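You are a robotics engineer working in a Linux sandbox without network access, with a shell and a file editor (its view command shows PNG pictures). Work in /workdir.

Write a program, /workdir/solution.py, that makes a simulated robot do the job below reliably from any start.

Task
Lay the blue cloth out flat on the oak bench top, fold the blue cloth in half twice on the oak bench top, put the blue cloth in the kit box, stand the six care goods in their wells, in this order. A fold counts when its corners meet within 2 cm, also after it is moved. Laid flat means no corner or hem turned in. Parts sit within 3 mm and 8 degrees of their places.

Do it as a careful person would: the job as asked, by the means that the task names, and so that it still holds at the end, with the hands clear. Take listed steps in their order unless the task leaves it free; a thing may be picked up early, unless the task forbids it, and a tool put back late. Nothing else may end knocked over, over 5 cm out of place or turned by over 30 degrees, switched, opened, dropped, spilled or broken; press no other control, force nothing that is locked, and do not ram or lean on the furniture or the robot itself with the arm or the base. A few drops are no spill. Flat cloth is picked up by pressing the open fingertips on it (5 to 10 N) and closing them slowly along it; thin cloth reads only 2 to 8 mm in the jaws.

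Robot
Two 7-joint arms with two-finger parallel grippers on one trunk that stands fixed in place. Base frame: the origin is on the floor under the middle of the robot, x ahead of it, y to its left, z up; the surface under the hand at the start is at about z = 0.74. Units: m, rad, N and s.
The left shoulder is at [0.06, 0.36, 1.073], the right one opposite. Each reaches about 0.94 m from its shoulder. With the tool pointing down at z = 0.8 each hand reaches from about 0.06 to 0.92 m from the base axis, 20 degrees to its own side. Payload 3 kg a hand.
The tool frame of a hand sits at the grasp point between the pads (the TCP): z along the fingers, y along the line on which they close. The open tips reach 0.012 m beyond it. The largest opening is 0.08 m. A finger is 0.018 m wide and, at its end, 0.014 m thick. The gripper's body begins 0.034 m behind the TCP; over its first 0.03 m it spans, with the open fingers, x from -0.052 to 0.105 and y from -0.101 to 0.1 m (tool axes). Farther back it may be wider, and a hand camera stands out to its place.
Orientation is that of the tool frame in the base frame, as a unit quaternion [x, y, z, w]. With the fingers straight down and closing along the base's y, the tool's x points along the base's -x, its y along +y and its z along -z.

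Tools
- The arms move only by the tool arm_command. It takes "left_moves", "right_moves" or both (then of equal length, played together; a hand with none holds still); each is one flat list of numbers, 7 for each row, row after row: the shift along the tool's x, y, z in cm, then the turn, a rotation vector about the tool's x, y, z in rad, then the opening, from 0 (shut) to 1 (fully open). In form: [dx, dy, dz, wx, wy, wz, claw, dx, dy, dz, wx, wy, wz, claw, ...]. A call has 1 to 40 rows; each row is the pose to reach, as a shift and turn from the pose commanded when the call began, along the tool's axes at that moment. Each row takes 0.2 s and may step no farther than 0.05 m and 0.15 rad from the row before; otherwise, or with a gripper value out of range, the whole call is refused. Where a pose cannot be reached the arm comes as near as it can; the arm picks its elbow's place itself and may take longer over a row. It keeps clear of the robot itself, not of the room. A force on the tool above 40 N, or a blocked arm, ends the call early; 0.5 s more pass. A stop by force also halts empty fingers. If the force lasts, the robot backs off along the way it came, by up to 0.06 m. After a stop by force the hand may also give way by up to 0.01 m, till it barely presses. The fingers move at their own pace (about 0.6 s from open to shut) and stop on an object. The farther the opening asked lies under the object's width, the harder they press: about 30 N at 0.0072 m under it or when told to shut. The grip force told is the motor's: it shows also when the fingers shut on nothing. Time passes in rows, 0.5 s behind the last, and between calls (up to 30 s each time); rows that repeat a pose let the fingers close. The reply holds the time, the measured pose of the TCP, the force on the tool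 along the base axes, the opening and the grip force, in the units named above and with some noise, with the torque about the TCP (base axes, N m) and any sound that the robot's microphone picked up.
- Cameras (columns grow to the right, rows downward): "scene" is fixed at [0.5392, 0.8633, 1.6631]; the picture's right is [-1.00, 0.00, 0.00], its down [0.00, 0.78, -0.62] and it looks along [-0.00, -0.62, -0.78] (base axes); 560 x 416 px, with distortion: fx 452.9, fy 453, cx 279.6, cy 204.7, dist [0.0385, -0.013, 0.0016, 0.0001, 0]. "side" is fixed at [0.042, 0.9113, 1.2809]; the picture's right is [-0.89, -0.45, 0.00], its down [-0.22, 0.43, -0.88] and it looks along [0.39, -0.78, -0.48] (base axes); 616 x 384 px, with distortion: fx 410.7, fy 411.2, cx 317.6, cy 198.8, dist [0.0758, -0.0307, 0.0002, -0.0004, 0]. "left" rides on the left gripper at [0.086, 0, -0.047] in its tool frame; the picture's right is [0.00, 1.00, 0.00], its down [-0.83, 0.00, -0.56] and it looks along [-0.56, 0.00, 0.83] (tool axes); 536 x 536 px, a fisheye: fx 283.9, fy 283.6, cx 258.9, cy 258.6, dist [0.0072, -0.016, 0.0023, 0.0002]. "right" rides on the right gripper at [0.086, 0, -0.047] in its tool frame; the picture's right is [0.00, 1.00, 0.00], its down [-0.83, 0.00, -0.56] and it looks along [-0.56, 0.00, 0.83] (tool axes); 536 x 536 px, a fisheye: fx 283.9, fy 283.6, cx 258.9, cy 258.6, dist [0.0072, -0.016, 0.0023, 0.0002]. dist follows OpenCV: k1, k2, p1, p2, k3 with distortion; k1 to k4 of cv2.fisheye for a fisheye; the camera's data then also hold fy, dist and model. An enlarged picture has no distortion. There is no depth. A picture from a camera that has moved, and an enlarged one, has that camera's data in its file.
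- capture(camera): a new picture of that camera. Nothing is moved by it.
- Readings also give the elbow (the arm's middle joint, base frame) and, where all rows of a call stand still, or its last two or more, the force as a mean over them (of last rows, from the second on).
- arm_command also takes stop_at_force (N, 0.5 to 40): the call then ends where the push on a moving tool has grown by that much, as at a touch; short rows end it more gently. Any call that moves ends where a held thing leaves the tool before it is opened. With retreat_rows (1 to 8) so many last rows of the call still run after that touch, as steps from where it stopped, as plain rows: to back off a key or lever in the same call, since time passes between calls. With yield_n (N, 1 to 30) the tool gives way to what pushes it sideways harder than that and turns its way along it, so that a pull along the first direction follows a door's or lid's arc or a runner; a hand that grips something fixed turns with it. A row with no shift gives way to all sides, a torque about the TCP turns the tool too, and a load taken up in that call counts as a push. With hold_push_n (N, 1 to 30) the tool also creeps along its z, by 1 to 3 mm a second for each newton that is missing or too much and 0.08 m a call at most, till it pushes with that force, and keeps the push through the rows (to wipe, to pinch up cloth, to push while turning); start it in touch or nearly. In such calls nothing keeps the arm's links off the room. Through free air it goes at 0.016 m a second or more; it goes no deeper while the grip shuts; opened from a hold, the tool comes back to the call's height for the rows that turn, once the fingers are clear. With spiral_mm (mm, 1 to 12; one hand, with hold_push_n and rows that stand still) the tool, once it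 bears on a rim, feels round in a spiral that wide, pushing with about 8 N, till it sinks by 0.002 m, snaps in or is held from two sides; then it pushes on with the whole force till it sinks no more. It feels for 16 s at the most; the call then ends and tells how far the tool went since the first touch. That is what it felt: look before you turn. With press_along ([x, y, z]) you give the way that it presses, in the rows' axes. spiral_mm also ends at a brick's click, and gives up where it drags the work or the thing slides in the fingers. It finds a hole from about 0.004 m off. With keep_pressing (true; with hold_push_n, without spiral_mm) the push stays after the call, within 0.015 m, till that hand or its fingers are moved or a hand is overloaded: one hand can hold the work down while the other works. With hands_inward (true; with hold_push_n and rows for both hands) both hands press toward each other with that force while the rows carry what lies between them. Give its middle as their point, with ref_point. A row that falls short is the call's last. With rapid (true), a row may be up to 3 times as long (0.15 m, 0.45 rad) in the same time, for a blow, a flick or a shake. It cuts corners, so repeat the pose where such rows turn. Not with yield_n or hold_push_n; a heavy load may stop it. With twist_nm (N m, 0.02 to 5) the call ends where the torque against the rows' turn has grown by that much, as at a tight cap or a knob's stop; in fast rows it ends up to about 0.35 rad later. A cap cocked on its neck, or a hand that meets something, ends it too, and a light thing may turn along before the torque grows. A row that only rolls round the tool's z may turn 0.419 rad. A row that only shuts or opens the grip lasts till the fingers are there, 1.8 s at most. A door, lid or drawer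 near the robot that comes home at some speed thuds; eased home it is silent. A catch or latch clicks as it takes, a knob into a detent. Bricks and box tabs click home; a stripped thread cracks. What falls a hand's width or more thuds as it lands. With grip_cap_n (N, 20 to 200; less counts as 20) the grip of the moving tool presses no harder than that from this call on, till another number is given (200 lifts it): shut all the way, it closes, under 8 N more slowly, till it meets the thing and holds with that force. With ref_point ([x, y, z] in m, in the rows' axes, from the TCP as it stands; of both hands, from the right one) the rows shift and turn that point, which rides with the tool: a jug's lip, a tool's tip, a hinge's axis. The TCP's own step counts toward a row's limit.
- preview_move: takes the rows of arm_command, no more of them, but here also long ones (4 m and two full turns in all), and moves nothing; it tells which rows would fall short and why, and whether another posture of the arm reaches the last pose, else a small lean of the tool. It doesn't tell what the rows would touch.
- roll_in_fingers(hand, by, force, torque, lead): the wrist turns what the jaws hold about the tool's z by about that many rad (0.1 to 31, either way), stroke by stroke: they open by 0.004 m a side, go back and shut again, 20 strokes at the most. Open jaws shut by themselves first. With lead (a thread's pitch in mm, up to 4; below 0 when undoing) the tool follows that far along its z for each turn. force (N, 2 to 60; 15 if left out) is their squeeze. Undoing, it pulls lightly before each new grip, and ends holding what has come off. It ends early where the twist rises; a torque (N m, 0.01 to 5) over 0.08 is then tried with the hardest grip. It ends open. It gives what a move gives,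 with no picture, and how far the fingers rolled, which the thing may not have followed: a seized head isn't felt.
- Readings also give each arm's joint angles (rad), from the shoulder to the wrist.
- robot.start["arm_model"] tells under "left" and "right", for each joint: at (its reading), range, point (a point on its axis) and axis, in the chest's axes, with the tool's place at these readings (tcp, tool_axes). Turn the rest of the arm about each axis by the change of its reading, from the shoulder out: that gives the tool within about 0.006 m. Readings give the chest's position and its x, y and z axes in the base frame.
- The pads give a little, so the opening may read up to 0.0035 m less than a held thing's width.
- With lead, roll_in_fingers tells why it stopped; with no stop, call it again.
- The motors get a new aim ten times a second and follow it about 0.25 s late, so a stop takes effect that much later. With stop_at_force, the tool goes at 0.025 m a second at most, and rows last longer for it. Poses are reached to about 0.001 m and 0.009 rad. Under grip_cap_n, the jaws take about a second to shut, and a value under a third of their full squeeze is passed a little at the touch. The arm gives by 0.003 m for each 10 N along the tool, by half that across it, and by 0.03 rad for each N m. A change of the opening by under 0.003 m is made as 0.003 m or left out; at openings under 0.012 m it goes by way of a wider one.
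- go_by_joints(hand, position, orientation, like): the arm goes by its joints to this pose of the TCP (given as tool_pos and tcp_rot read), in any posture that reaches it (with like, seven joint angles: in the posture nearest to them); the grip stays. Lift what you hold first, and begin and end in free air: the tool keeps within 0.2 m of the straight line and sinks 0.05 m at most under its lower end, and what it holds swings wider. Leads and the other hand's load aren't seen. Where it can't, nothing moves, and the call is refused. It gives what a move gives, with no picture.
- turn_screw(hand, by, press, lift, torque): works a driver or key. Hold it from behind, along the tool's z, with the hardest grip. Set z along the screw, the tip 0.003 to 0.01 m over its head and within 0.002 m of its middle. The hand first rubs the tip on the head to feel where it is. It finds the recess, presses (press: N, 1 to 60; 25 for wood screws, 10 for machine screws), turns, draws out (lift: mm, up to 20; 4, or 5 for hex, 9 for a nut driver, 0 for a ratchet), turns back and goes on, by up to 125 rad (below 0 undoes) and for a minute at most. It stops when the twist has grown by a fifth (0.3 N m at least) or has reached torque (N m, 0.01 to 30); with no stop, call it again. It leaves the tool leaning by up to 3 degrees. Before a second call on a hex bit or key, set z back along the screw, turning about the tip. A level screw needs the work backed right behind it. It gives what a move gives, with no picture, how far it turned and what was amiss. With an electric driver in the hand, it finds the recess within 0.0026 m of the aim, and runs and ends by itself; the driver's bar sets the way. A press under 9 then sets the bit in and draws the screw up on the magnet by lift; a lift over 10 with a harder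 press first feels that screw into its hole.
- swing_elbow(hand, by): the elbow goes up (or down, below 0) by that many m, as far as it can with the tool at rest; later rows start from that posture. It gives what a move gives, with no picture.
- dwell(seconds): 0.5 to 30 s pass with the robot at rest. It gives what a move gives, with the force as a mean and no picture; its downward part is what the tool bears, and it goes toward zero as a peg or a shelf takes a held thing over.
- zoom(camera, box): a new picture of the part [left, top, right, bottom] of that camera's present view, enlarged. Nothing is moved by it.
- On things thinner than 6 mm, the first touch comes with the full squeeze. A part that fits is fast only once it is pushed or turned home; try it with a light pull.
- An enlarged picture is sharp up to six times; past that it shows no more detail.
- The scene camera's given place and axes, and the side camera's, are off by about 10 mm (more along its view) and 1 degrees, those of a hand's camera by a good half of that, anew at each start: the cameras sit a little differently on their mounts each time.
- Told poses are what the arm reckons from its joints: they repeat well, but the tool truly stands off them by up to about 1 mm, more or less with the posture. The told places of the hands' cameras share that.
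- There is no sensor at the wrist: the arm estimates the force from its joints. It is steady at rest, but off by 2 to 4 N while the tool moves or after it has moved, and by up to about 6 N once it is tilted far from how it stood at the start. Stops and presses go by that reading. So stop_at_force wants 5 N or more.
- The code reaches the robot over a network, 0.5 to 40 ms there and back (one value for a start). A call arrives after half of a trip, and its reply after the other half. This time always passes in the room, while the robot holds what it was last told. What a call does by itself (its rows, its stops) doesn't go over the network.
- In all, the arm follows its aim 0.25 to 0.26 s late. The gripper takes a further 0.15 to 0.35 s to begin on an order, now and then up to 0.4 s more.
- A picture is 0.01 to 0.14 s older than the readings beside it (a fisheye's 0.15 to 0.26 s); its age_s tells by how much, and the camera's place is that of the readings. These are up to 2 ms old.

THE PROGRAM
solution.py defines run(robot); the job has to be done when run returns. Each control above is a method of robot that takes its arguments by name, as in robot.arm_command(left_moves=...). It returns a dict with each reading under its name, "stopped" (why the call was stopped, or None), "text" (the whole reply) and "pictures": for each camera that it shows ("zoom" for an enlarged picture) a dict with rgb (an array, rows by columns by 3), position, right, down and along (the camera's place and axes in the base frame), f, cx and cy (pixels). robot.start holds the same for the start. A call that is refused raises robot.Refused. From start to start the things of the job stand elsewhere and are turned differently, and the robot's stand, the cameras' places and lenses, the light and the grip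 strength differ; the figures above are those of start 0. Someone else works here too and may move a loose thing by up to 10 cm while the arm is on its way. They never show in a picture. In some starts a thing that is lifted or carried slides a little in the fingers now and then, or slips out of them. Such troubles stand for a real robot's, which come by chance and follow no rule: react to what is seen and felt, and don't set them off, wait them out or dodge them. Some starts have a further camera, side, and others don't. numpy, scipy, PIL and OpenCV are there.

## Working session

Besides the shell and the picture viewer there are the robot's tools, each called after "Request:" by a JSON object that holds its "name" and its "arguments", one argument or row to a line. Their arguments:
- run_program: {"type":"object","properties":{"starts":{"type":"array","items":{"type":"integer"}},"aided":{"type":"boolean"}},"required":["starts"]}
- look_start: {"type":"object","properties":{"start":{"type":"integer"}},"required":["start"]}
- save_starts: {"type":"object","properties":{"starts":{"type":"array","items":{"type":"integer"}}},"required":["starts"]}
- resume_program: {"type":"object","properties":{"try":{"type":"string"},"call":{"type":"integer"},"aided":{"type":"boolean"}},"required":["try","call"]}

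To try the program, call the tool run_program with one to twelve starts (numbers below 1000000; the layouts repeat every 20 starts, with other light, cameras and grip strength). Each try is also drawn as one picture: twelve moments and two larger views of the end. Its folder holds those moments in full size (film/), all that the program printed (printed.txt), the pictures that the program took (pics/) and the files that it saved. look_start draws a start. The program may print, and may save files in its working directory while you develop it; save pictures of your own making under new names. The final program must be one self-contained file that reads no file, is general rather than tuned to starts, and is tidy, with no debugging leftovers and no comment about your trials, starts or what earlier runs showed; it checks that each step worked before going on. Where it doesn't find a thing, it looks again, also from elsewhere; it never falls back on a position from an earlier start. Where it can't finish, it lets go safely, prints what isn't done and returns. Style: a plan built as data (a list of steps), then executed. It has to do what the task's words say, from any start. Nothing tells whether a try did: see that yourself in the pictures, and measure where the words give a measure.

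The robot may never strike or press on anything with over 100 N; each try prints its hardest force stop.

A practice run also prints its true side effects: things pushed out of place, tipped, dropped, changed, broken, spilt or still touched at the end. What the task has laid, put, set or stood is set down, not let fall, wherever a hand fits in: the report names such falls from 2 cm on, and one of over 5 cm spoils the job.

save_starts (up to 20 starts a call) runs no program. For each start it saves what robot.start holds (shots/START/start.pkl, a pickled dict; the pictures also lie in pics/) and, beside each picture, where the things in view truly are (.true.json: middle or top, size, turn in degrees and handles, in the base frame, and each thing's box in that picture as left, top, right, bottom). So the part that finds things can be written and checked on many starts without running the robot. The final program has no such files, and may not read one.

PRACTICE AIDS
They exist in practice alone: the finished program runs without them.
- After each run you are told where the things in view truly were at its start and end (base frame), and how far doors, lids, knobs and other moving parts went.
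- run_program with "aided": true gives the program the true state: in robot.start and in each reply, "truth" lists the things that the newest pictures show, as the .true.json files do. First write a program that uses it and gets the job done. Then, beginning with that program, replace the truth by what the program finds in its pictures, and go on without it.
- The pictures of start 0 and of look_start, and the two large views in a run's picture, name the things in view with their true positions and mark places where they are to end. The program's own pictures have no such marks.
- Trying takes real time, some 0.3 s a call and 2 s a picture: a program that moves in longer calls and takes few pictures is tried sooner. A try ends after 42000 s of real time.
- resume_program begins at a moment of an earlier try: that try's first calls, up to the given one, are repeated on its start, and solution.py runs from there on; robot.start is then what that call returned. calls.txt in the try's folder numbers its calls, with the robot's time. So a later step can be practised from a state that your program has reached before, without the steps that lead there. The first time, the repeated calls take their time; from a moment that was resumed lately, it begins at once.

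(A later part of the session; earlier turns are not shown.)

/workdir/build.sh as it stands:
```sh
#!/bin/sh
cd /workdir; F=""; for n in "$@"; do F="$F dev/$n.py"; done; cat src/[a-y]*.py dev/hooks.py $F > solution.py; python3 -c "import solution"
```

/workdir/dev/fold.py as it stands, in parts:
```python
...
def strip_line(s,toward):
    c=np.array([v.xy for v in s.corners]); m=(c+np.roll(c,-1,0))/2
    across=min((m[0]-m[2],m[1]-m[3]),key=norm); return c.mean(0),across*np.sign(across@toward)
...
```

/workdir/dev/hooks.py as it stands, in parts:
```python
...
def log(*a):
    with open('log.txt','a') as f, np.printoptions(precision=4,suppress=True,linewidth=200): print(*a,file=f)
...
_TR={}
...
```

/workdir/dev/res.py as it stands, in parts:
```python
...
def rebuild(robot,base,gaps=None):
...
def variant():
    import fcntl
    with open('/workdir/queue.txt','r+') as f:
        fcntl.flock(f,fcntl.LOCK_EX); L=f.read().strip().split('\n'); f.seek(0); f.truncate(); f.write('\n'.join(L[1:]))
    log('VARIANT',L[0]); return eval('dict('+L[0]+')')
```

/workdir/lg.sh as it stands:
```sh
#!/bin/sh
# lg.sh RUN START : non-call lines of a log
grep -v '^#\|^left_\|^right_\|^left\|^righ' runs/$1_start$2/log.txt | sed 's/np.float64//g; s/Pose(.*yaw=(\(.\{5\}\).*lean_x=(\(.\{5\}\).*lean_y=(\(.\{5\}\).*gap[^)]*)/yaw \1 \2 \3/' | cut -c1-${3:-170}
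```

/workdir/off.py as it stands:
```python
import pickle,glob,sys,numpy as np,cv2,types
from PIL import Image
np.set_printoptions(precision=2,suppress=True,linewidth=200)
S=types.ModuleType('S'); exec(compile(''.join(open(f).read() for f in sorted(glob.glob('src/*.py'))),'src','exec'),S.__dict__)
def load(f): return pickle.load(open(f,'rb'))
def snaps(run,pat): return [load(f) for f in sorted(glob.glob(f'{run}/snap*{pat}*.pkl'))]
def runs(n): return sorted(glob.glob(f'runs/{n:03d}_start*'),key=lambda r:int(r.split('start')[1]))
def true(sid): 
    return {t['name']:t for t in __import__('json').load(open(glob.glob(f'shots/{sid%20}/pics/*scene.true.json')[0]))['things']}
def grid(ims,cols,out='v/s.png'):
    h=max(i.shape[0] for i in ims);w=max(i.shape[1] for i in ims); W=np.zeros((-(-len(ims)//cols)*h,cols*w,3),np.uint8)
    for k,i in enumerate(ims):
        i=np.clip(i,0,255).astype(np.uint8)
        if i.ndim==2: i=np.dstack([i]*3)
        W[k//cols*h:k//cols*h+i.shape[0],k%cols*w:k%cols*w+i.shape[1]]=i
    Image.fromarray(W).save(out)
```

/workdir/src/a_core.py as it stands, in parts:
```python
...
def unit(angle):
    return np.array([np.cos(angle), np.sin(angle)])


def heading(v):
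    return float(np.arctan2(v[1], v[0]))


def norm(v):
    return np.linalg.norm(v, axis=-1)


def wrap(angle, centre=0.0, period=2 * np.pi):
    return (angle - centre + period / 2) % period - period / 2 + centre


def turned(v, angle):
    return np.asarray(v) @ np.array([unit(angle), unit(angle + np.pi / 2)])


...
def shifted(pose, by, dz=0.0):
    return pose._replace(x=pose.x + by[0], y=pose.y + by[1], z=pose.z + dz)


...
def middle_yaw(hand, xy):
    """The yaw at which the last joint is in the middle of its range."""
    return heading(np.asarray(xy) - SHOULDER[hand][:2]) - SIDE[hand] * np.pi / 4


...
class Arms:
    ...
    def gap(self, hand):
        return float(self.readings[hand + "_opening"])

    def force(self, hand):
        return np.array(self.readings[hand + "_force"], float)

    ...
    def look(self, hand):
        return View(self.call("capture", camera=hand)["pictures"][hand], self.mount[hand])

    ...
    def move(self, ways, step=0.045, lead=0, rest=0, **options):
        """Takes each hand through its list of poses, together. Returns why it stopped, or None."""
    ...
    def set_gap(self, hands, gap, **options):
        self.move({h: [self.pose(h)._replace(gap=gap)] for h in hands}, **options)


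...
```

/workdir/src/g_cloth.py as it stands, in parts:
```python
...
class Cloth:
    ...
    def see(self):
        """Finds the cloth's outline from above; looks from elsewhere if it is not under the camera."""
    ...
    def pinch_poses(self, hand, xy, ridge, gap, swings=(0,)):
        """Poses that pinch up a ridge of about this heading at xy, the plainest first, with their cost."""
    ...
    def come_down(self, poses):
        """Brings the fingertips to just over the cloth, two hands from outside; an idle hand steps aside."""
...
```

View /workdir/v/s.png

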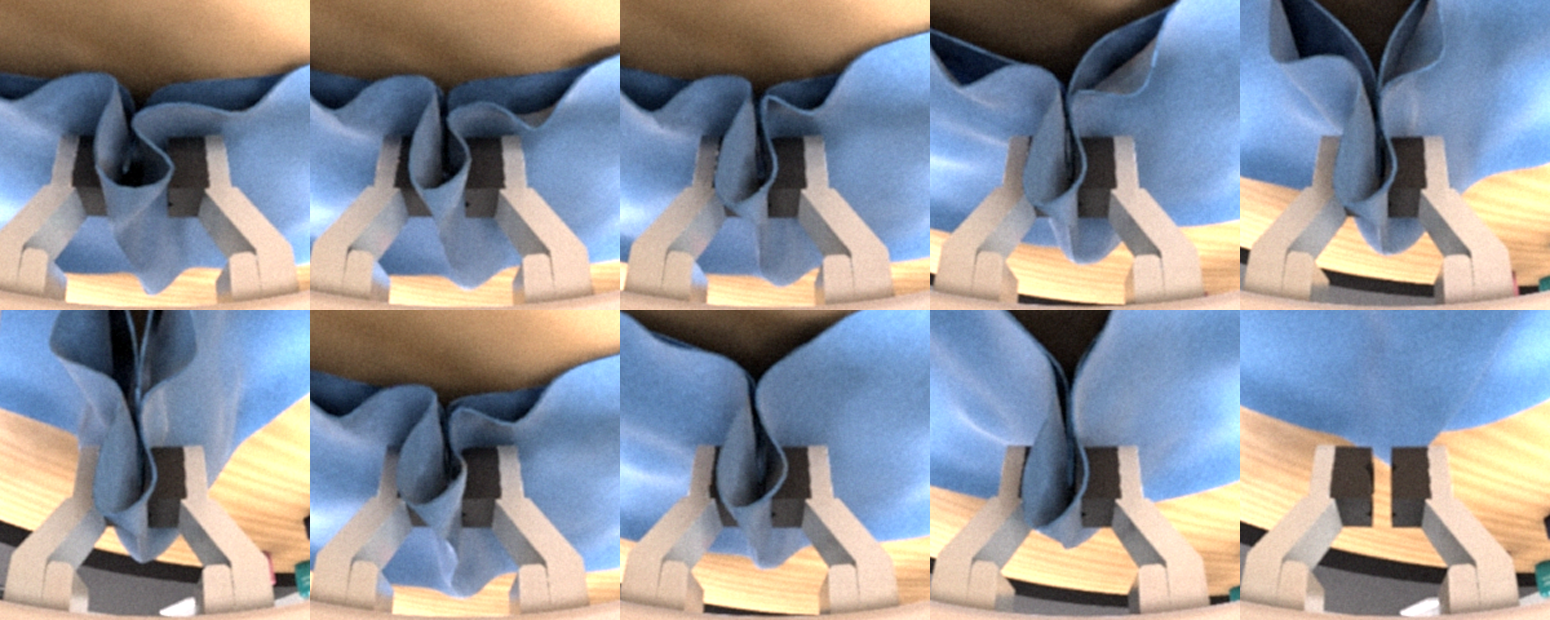

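```bash
cd /workdir && cat > dev/e11.py <<'E'
def run(robot):
    V=variant(); a,room,C=rebuild(robot,'011_start2'); R='right'; hd=np.radians(30)
    TAG[0]='pre'; s=C.see(); centre,across=strip_line(s,unit(hd)); TAG[0]='p'
    def hems(tag):
        a.look(R); c=np.array(_TR['blue cloth']['own_corners']); u=turned(c[:,:2]-centre,-heading(across))*1000
        log(tag,'gap',a.gap(R),'inner',np.round(u[[0,1],1]),'delta',np.round(np.abs(u[[0,1],1])-np.abs(u[[3,2],1])-[.4,6.3]),'lat',np.round(u[[0,1,3,2],0]),'z',np.int32((c[[0,1,3,2],2]-a.pose(R).z)*1000),'F',a.force(R)[2])
    pose=C.pinch_poses(R,centre+V['off']*across/norm(across),heading(across),V.get('g0',.072))[0][1]
    if unit(pose.yaw)@across>0: pose=pose._replace(yaw=wrap(pose.yaw+np.pi,middle_yaw(R,centre)))
    C.come_down({R:pose}); a.move({R:[pose]},rest=5,hold_push_n=9)
    for g1 in V['gaps']:
        p=pose._replace(z=a.pose(R).z); g0=a.asked_gap[R]
        a.move({R:[p._replace(gap=g0+(g1-g0)*k) for k in np.linspace(0,1,4)]},lead=2,rest=5,hold_push_n=9); hems(g1)
    if V.get('up'):
        a.move({R:[shifted(a.pose(R),(0,0),V['up'])]},step=.006,rest=1); hems('up'); a.set_gap([R],0.); hems('shut')
    for z in(.80,.84,.905):
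        a.move({R:[a.pose(R)._replace(z=z)]},step=.02,rest=2); hems(z)
E
./build.sh res fold e11; printf "off=0,gaps=(.03,.02,.012,0.)\noff=0,g0=.08,gaps=(.028,),up=.016\n" > queue.txt
```

```text
(no output)
```

Request:
{"name": "resume_program", "arguments": {
  "try": "014_start2",
  "call": 78,
  "aided": true
}}

```text
start 2: the program ran to its end; ended at 169 s after 20 calls; force stops 0; side effects: kit cloth is still touched; picture: runs/027_start2/film.png
truly, at the start (base frame, m): blue cloth middle [0.53, 0.279, 0.759], its own corners [[0.459, 0.334, 0.76], [0.521, 0.277, 0.74], [0.5, 0.222, 0.742], [0.576, 0.364, 0.741]], 26% lying open; oak bench top top [0.59, -0.09, 0.74], turned -90.0 degrees; kit box top [0.5, -0.268, 0.744], turned -90.0 degrees; teal wash bottle middle [0.283, -0.321, 0.775], turned 44.0 degrees; yellow wax stick middle [0.377, -0.058, 0.768], turned -34.0 degrees; pink polish jar middle [0.299, -0.205, 0.761], turned 108.0 degrees; red dusting brush middle [0.355, -0.404, 0.768], turned 11.0 degrees; green silk reel middle [0.36, -0.578, 0.763], turned 87.0 degrees; purple pearl vial middle [0.33, -0.513, 0.765], turned -81.0 degrees; navy kit box middle [0.5, -0.32, 0.753], turned -90.0 degrees
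truly, at the end (base frame, m): blue cloth middle [0.51, 0.067, 0.845], its own corners [[0.54, 0.08, 0.757], [0.536, 0.077, 0.754], [0.572, 0.081, 0.777], [0.543, 0.119, 0.77]], 9% lying open; oak bench top top [0.59, -0.09, 0.74], turned -90.0 degrees; kit box top [0.5, -0.268, 0.744], turned -90.0 degrees; teal wash bottle middle [0.283, -0.321, 0.775], turned 44.0 degrees; yellow wax stick middle [0.511, -0.538, 0.768], turned -98.0 degrees; pink polish jar middle [0.299, -0.205, 0.761], turned 108.0 degrees; red dusting brush middle [0.355, -0.404, 0.768], turned 11.0 degrees; green silk reel middle [0.36, -0.578, 0.763], turned 87.0 degrees; purple pearl vial middle [0.33, -0.513, 0.765], turned -81.0 degrees; purple seed bead jar middle [0.875, 0.23, 0.782], turned -81.0 degrees
```

Request:
{"name": "resume_program", "arguments": {
  "try": "014_start2",
  "call": 78,
  "aided": true
}}

```text
start 2: the program ran to its end; ended at 158 s after 18 calls; force stops 0; side effects: kit cloth is still touched; picture: runs/028_start2/film.png
truly, at the start (base frame, m): blue cloth middle [0.53, 0.279, 0.759], its own corners [[0.459, 0.334, 0.76], [0.521, 0.277, 0.74], [0.5, 0.222, 0.742], [0.576, 0.364, 0.741]], 26% lying open; oak bench top top [0.59, -0.09, 0.74], turned -90.0 degrees; kit box top [0.5, -0.268, 0.744], turned -90.0 degrees; teal wash bottle middle [0.283, -0.321, 0.775], turned 44.0 degrees; yellow wax stick middle [0.377, -0.058, 0.768], turned -34.0 degrees; pink polish jar middle [0.299, -0.205, 0.761], turned 108.0 degrees; red dusting brush middle [0.355, -0.404, 0.768], turned 11.0 degrees; green silk reel middle [0.36, -0.578, 0.763], turned 87.0 degrees; purple pearl vial middle [0.33, -0.513, 0.765], turned -81.0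 degrees; navy kit box middle [0.5, -0.32, 0.753], turned -90.0 degrees
truly, at the end (base frame, m): blue cloth middle [0.52, 0.071, 0.834], its own corners [[0.577, 0.1, 0.763], [0.574, 0.099, 0.763], [0.582, 0.085, 0.773], [0.573, 0.121, 0.767]], 7% lying open; oak bench top top [0.59, -0.09, 0.74], turned -90.0 degrees; kit box top [0.5, -0.268, 0.744], turned -90.0 degrees; teal wash bottle middle [0.283, -0.321, 0.775], turned 44.0 degrees; yellow wax stick middle [0.511, -0.538, 0.768], turned -98.0 degrees; pink polish jar middle [0.299, -0.205, 0.761], turned 108.0 degrees; red dusting brush middle [0.355, -0.404, 0.768], turned 11.0 degrees; green silk reel middle [0.36, -0.578, 0.763], turned 87.0 degrees; purple pearl vial middle [0.33, -0.513, 0.765], turned -81.0 degrees; purple seed bead jar middle [0.875, 0.23, 0.782], turned -81.0 degrees
```

```bash
cd /workdir; ./lg.sh 027 2 250; ./lg.sh 028 2 250; python3 - <<'E'
from off import *
ims=[]
for r,ns in (('027',(3,5,6,7,9)),('028',(3,4,5,6,8))):
  for n in ns:
    f=glob.glob(f'runs/{r}_start2/snap{n:03d}*')
    if f: d=load(f[0]); im=np.asarray(d['pic']['rgb'])[110:490,70:450]; ims.append(cv2.resize(np.clip(im*1.8,0,255).astype(np.uint8),(300,300),interpolation=cv2.INTER_AREA))
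grid(ims,5)
E
```

```text
VARIANT off=0,gaps=(.03,.02,.012,0.)
0.03 gap 0.0292 inner [ 124. -126.] delta [-0.  0.] lat [68. 63. 72. 68.] z [-12 -12 -12 -12] F 8.5
0.02 gap 0.0194 inner [ 121. -124.] delta [-1.  2.] lat [67. 60. 70. 65.] z [-12 -12 -12 -12] F 9.3
0.012 gap 0.0115 inner [ 117. -124.] delta [0. 3.] lat [65. 57. 70. 63.] z [-12 -12 -12 -12] F 8.2
0.0 gap 0.0029 inner [ 117. -123.] delta [2. 7.] lat [65. 56. 69. 65.] z [-12 -12 -12 -12] F 9.5
0.8 gap 0.0029 inner [ 103. -110.] delta [1. 6.] lat [57. 54. 61. 62.] z [-55 -55 -55 -55] F 0.0
0.84 gap 0.0029 inner [ 65. -67.] delta [-0.  6.] lat [49. 46. 53. 56.] z [-98 -98 -98 -98] F -0.4
0.905 gap 0.0029 inner [-4. -5.] delta [-24. -22.] lat [27. 22. 49. 56.] z [-148 -151 -135 -128] F 1.1
VARIANT off=0,g0=.08,gaps=(.028,),up=.016
0.028 gap 0.0266 inner [ 119. -119.] delta [-1.  1.] lat [71. 65. 75. 70.] z [-12 -12 -12 -12] F 8.9
up gap 0.0263 inner [ 119. -118.] delta [-1.  0.] lat [71. 65. 75. 70.] z [-25 -25 -25 -25] F -1.1
shut gap 0.0029 inner [ 117. -118.] delta [-0.  0.] lat [70. 65. 74. 70.] z [-25 -25 -25 -25] F -0.8
0.8 gap 0.0029 inner [ 106. -103.] delta [-0.  1.] lat [70. 68. 75. 73.] z [-58 -58 -58 -58] F 1.4
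0.84 gap 0.0029 inner [ 70. -62.] delta [-0.  1.] lat [72. 73. 76. 76.] z [-99 -99 -99 -99] F 0.9
0.905 gap 0.0029 inner [-4. -5.] delta [-11. -22.] lat [69. 65. 76. 65.] z [-142 -142 -138 -132] F 0.8
```

View /workdir/v/s.png

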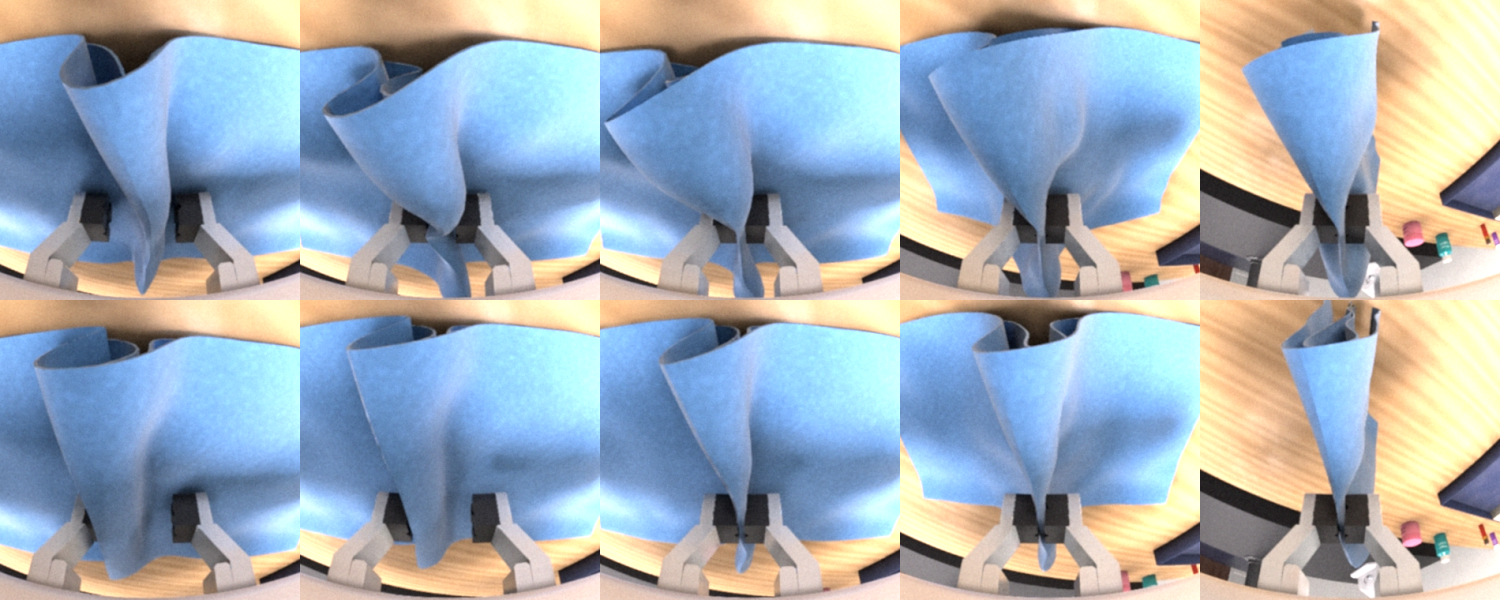

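```bash
cd /workdir && wc -l src/*.py dev/*.py && cat src/a_core.py
```

```text
  328 src/a_core.py
   63 src/b_bench.py
  119 src/c_find.py
   79 src/d_shape.py
  138 src/e_room.py
  164 src/f_goods.py
  262 src/g_cloth.py
   19 dev/e1.py
    8 dev/e10.py
   16 dev/e11.py
   16 dev/e2.py
   64 dev/e3.py
   42 dev/e4.py
   18 dev/e5.py
   22 dev/e6.py
   43 dev/e7.py
   25 dev/e8.py
   68 dev/e9.py
   60 dev/fold.py
   19 dev/goods_test.py
   40 dev/hooks.py
  120 dev/lib.py
   22 dev/res.py
 1755 total
"""Spread a cloth, fold it twice, put it in the kit box and stand six care goods in their wells."""
from collections import namedtuple
from itertools import combinations, permutations, product

import cv2
import numpy as np
from scipy.optimize import least_squares
from scipy.spatial.transform import Rotation

HANDS = ("left", "right")
SHOULDER = {"left": np.array([0.06, 0.36, 1.073]), "right": np.array([0.06, -0.36, 1.073])}
SIDE = {"left": 1, "right": -1}
BENCH_Z = 0.74
TIP = 0.012                     # the fingertips reach this far beyond the TCP
FULL_GAP = 0.08
CLEAR_Z = 0.90                  # a TCP this high passes over everything on the bench
CAMERA_ON_TOOL = np.array([0.086, 0.0, -0.047])

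# yaw: the way the hand's camera faces; lean: the way the fingers point (rad); gap: jaw opening
Pose = namedtuple("Pose", "x y z yaw lean_x lean_y gap", defaults=(0.0, 0.0, 0.0, FULL_GAP))


class Trouble(Exception):
    """A motion or a step did not come out as planned."""


# ---------------------------------------------------------------- geometry

def unit(angle):
    return np.array([np.cos(angle), np.sin(angle)])


def heading(v):
    return float(np.arctan2(v[1], v[0]))


def norm(v):
    return np.linalg.norm(v, axis=-1)


def wrap(angle, centre=0.0, period=2 * np.pi):
    return (angle - centre + period / 2) % period - period / 2 + centre


def turned(v, angle):
    return np.asarray(v) @ np.array([unit(angle), unit(angle + np.pi / 2)])


def at_height(xy, z):
    xy = np.asarray(xy, float)
    return np.concatenate([xy, np.broadcast_to(z, xy.shape[:-1])[..., None]], -1)


def xy_of(pose):
    return np.array(pose[:2])


def shifted(pose, by, dz=0.0):
    return pose._replace(x=pose.x + by[0], y=pose.y + by[1], z=pose.z + dz)


def rotation_of(pose):
    return (Rotation.from_rotvec([pose.lean_y, -pose.lean_x, 0])
            * Rotation.from_euler("z", pose.yaw) * Rotation.from_quat([0, 1, 0, 0]))


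def middle_yaw(hand, xy):
    """The yaw at which the last joint is in the middle of its range."""
    return heading(np.asarray(xy) - SHOULDER[hand][:2]) - SIDE[hand] * np.pi / 4


def wrist_of(hand, pose):
    """From the shoulder to the wrist, with the elbow up."""
    along = rotation_of(pose).apply([0, 0, 1])
    flange = np.array(pose[:3]) - 0.21 * along - SHOULDER[hand]
    outward = at_height(unit(heading(flange)), 0.0)
    outward -= along * (outward @ along)
    return flange - 0.088 * outward / norm(outward)


def in_reach(hand, pose):
    return 0.222 < norm(wrist_of(hand, pose)) < 0.70 and abs(pose.yaw - middle_yaw(hand, pose[:2])) < 2.65


def within_reach(hand, pose):
    """The pose, leant towards or away from the shoulder as little as it takes to reach it."""
    outward = unit(heading(xy_of(pose) - SHOULDER[hand][:2]))
    for lean in sorted(np.arange(-0.7, 0.9, 0.05), key=abs):
        leant = pose._replace(lean_x=pose.lean_x + lean * outward[0], lean_y=pose.lean_y + lean * outward[1])
        if 0.235 < norm(wrist_of(hand, leant)) < 0.69:
            return leant
    return pose


def arm_balls(hand, pose):
    """Balls that cover a hand and its forearm, as rows of x, y, z and radius."""
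    on_tool = np.array([(0, y, -0.065, 0.04) for y in np.linspace(-0.07, 0.07, 5)]
                       + [(x, 0, -0.055, 0.027) for x in (-0.028, 0.05, 0.085)]
                       + [(0, 0, z, 0.055) for z in (-0.13, -0.17, -0.21, -0.25)])
    wrist = wrist_of(hand, pose)
    sag = np.sqrt(max(0.365 ** 2 - norm(wrist / 2) ** 2, 0.0))
    forearm = SHOULDER[hand] + np.linspace(wrist, 0.45 * wrist + [0, 0, sag], 8)
    return np.vstack([np.c_[rotation_of(pose).apply(on_tool[:, :3]) + pose[:3], on_tool[:, 3]],
                      at_height(forearm, 0.075)])


def room_between(a, b):
    """The least room between two sets of balls."""
    return (norm(a[:, None, :3] - b[:, :3]) - a[:, 3:] - b[:, 3]).min()


def pitched(xy, z, yaw, pitch, gap=FULL_GAP):
    """A pose whose fingers lean about the line on which they close; above 0 away from the camera."""
    return Pose(*xy, z, yaw, *(pitch * unit(yaw)), gap)


def pitch_of(pose):
    return float(unit(pose.yaw) @ pose[4:6])


def hand_points(pose):
    """Points over the underside of a hand: fingers, body and camera."""
    fingers = [(x, side * (pose.gap / 2 + t * thick), z) for x in (-0.009, 0.009) for side in (-1, 1)
               for t in (0, 0.5, 1) for z, thick in ((TIP, 0.014), (-0.008, 0.014), (-0.022, 0.026))]
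    body = list(product(np.linspace(-0.033, 0.033, 5), np.linspace(-0.103, 0.103, 14), [-0.034]))
    stalks = list(product([-0.052, 0.066, 0.085, 0.105], [-0.025, 0, 0.025], [-0.034]))
    wrist = [(*(0.06 * unit(a)), -0.12) for a in np.arange(8) * np.pi / 4]
    return rotation_of(pose).apply(fingers + body + stalks + wrist) + pose[:3]


def clearance(pose, posts, walls):
    """The least room between a hand and the walls or upright posts (rows of x, y, radius, top)."""
    points = hand_points(pose)
    room = np.maximum(norm(points[:, None, :2] - posts[:, :2]) - posts[:, 2], points[:, 2:] - posts[:, 3])
    return min(room.min(initial=1.0), walls[0] - points[:, 0].max(), points[:, 1].min() - walls[1],
               points[:, 2].min(where=np.arange(len(points)) >= 36, initial=1.0) - BENCH_Z)


def view_pose(xy, yaw, height, lean=0.3):
    """The pose that puts the hand's camera at this height over xy, looking nearly straight down."""
    pose = pitched((0, 0), 0, yaw, -lean)
    x, y, z = at_height(xy, BENCH_Z + height) - rotation_of(pose).apply(CAMERA_ON_TOOL)
    return pose._replace(x=x, y=y, z=z)


# ---------------------------------------------------------------- cameras

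OAK = np.array([190.0, 155.0, 110.0])


def balanced(rgb):
    """The picture, smoothed a little and scaled so that the bench top has its usual colour."""
    image = cv2.GaussianBlur(np.asarray(rgb, np.float32), (0, 0), 0.7)
    r, g, b = np.moveaxis(image, -1, 0)
    oak = (r > 50) & (r > g) & (g > 1.08 * b) & (r > 1.25 * b)
    gain = OAK / np.median(image[oak], axis=0) if oak.sum() > 500 else 1.0
    return (image * gain).astype(np.float32)


def warmth(colour):
    """About 0.26 on oak, near 0 on grey things, below 0 on blue ones."""
    return (colour[..., 0] - colour[..., 2]) / (colour[..., 0] + colour[..., 2] + 10)


def largest_blob(mask):
    _, labels, stats, _ = cv2.connectedComponentsWithStats(mask.astype(np.uint8))
    return labels == 1 + np.argmax(stats[1:, cv2.CC_STAT_AREA]) if len(stats) > 1 else labels > 0


def outlines(mask, low, grain):
    """The outer outlines of a plan's mask, as places, with their areas."""
    found = cv2.findContours(mask.astype(np.uint8), cv2.RETR_EXTERNAL, cv2.CHAIN_APPROX_NONE)[0]
    return [(c[:, 0, ::-1] * grain + low, cv2.contourArea(c) * grain ** 2) for c in found]


class View:
    """A picture of a hand's fisheye camera, with the means to go between pixels and places."""

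    def __init__(self, picture, mount=np.zeros(6)):
        self.picture = picture
        self.colour = balanced(picture["rgb"])
        self.focal = np.array([picture["f"], picture.get("fy", picture["f"])])
        self.centre = np.array([picture["cx"], picture["cy"]])
        self.lens = np.r_[picture["dist"][::-1], 1.0]
        self.remount(mount)

    def remount(self, mount):
        """Corrects the told camera place by a shift and a turn, both in the camera's axes."""
        told = np.array([self.picture[k] for k in ("right", "down", "along")], float).T
        self.origin = np.array(self.picture["position"], float) + told @ mount[:3]
        self.axes = told @ Rotation.from_rotvec(mount[3:]).as_matrix()

    def pixels(self, points):
        d = (np.asarray(points, float) - self.origin) @ self.axes
        r = np.maximum(norm(d[..., :2]), 1e-9)
        angle = np.minimum(np.arctan2(r, d[..., 2]), 1.5)
        bent = angle * np.polyval(self.lens, angle ** 2)
        return self.centre + self.focal * d[..., :2] * (bent / r)[..., None]

    def rays(self, pixels):
        d = (np.asarray(pixels, float) - self.centre) / self.focal
        bent = np.maximum(norm(d), 1e-9)
        angle = bent
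        for _ in range(5):
            angle = bent / np.polyval(self.lens, angle ** 2)
        return at_height(d * (np.sin(angle) / bent)[..., None], np.cos(angle)) @ self.axes.T

    def places(self, pixels, z):
        """Where the rays of these pixels meet the level plane at height z."""
        rays = self.rays(pixels)
        return self.origin[:2] + rays[..., :2] * (z - self.origin[2]) / np.minimum(rays[..., 2:], -1e-3)

    def sample(self, image, points):
        """The values of an image-sized array at a two-dimensional array of points."""
        uv = self.pixels(points).astype(np.float32)
        return cv2.remap(image, uv[..., 0], uv[..., 1], cv2.INTER_LINEAR)

    def plan(self, low, high, z, grain):
        """The level plane at height z seen from above: cell [i, j] lies at low + grain * (i, j)."""
        grid = np.meshgrid(*(np.arange(a, b, grain) for a, b in zip(low, high)), indexing="ij")
        return self.sample(self.colour, at_height(np.stack(grid, -1), z))


# ---------------------------------------------------------------- arms

class Arms:
    """Moves the hands through poses given in the base frame and keeps the latest readings."""

    def __init__(self, robot):
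        self.robot = robot
        self.readings = dict(robot.start)
        self.asked_gap = {h: FULL_GAP if self.gap(h) > FULL_GAP / 2 else 0.0 for h in HANDS}
        self.mount = {h: np.zeros(6) for h in HANDS}
        self.walls = (np.inf, -np.inf)          # x of the wall ahead, y of the wall on the right

    def call(self, control, **arguments):
        try:
            reply = getattr(self.robot, control)(**arguments)
        except self.robot.Refused as refusal:
            raise Trouble(f"{control} was refused: {refusal}")
        self.readings.update(reply)
        return reply

    def gap(self, hand):
        return float(self.readings[hand + "_opening"])

    def force(self, hand):
        return np.array(self.readings[hand + "_force"], float)

    def pose(self, hand):
        position = self.readings[hand + "_tool_pos"]
        rotation = Rotation.from_quat(self.readings[hand + "_tcp_rot"])
        along = rotation.apply([0, 0, 1])
        lean = unit(heading(along)) * np.arctan2(norm(along[:2]), -along[2])
        upright = Rotation.from_rotvec([-lean[1], lean[0], 0]) * rotation
        yaw = wrap(heading(upright.apply([-1, 0, 0])), middle_yaw(hand, position[:2]))
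        return Pose(*position, yaw, *lean, self.asked_gap[hand])

    def look(self, hand):
        return View(self.call("capture", camera=hand)["pictures"][hand], self.mount[hand])

    def rows(self, hand, poses):
        now = self.pose(hand)
        back = rotation_of(now).inv()
        return [round(float(v), 5) for p in poses
                for v in (*back.apply(np.subtract(p[:3], now[:3])) * 100,
                          *(back * rotation_of(p)).as_rotvec(), np.clip(p.gap / FULL_GAP, 0, 1))]

    def move(self, ways, step=0.045, lead=0, rest=0, **options):
        """Takes each hand through its list of poses, together. Returns why it stopped, or None."""
        last = {h: self.pose(h) for h in ways}
        paths = {h: [last[h]] * lead for h in ways}
        for i in range(max(map(len, ways.values()))):
            goal = {h: way[min(i, len(way) - 1)] for h, way in ways.items()}
            change = {h: np.subtract(goal[h], last[h]) for h in ways}
            count = int(np.ceil(max(max(norm(c[:3]) / step, norm(c[3:6]) / 0.13) for c in change.values())))
            if count == 0 and (i == 0 or any(c[6] for c in change.values())):
                count = 1
            for h in ways:
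                paths[h] += [Pose(*(last[h] + change[h] * (k + 1) / count))._replace(gap=goal[h].gap)
                             for k in range(count)]
            last = goal
        paths = {h: path + path[-1:] * rest for h, path in paths.items()}
        for i in range(0, max(map(len, paths.values())), 40):
            part = {h: path[i:i + 40] for h, path in paths.items()}
            reply = self.call("arm_command", **{h + "_moves": self.rows(h, part[h]) for h in ways}, **options)
            self.asked_gap.update({h: part[h][-1].gap for h in ways})
            if reply["stopped"]:
                return reply["stopped"]
        return None

    def go(self, ways, **options):
        """Like move, but the hands have to arrive."""
        stopped = self.move(ways, **options)
        if stopped:
            raise Trouble(f"stopped on the way: {stopped}")
        for hand, way in ways.items():
            miss = np.subtract(self.pose(hand), way[-1])
            if norm(miss[:3]) > 0.015 or norm(miss[3:6]) > 0.15:
                raise Trouble(f"the {hand} hand fell short")

    def route(self, hand, goal):
        """Up, off the walls, round the shoulder rather than past it, and down to the goal."""
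        def inside(pose):
            return pose._replace(x=min(pose.x, self.walls[0] - 0.14), y=max(pose.y, self.walls[1] + 0.14))

        start, end = (p._replace(z=max(p.z, CLEAR_Z)) for p in (self.pose(hand), goal))
        half = Pose(*np.add(inside(start), inside(end)) / 2)._replace(gap=goal.gap)
        out = [xy_of(p) - SHOULDER[hand][:2] for p in (half, start, end)]
        detour = max(0.0, min(0.36, (norm(out[1]) + norm(out[2])) / 2) - norm(out[0]))
        return [start, inside(start), shifted(half, unit(heading(out[0])) * detour), inside(end), end, goal]

    def travel(self, goals, **options):
        self.go({h: self.route(h, goal) for h, goal in goals.items()}, **options)

    def part_hands(self):
        """Moves the hands up and away from each other, as far as they will go."""
        across = unit(heading(xy_of(self.pose("left")) - xy_of(self.pose("right")))) + [0, 1]
        for hand in HANDS * 2:
            self.move({hand: [shifted(self.pose(hand), 0.02 * SIDE[hand] * across, 0.03)]})

    def set_gap(self, hands, gap, **options):
        self.move({h: [self.pose(h)._replace(gap=gap)] for h in hands}, **options)


def parked(hand):
    return Pose(0.42, 0.40 * SIDE[hand], 1.05)
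```

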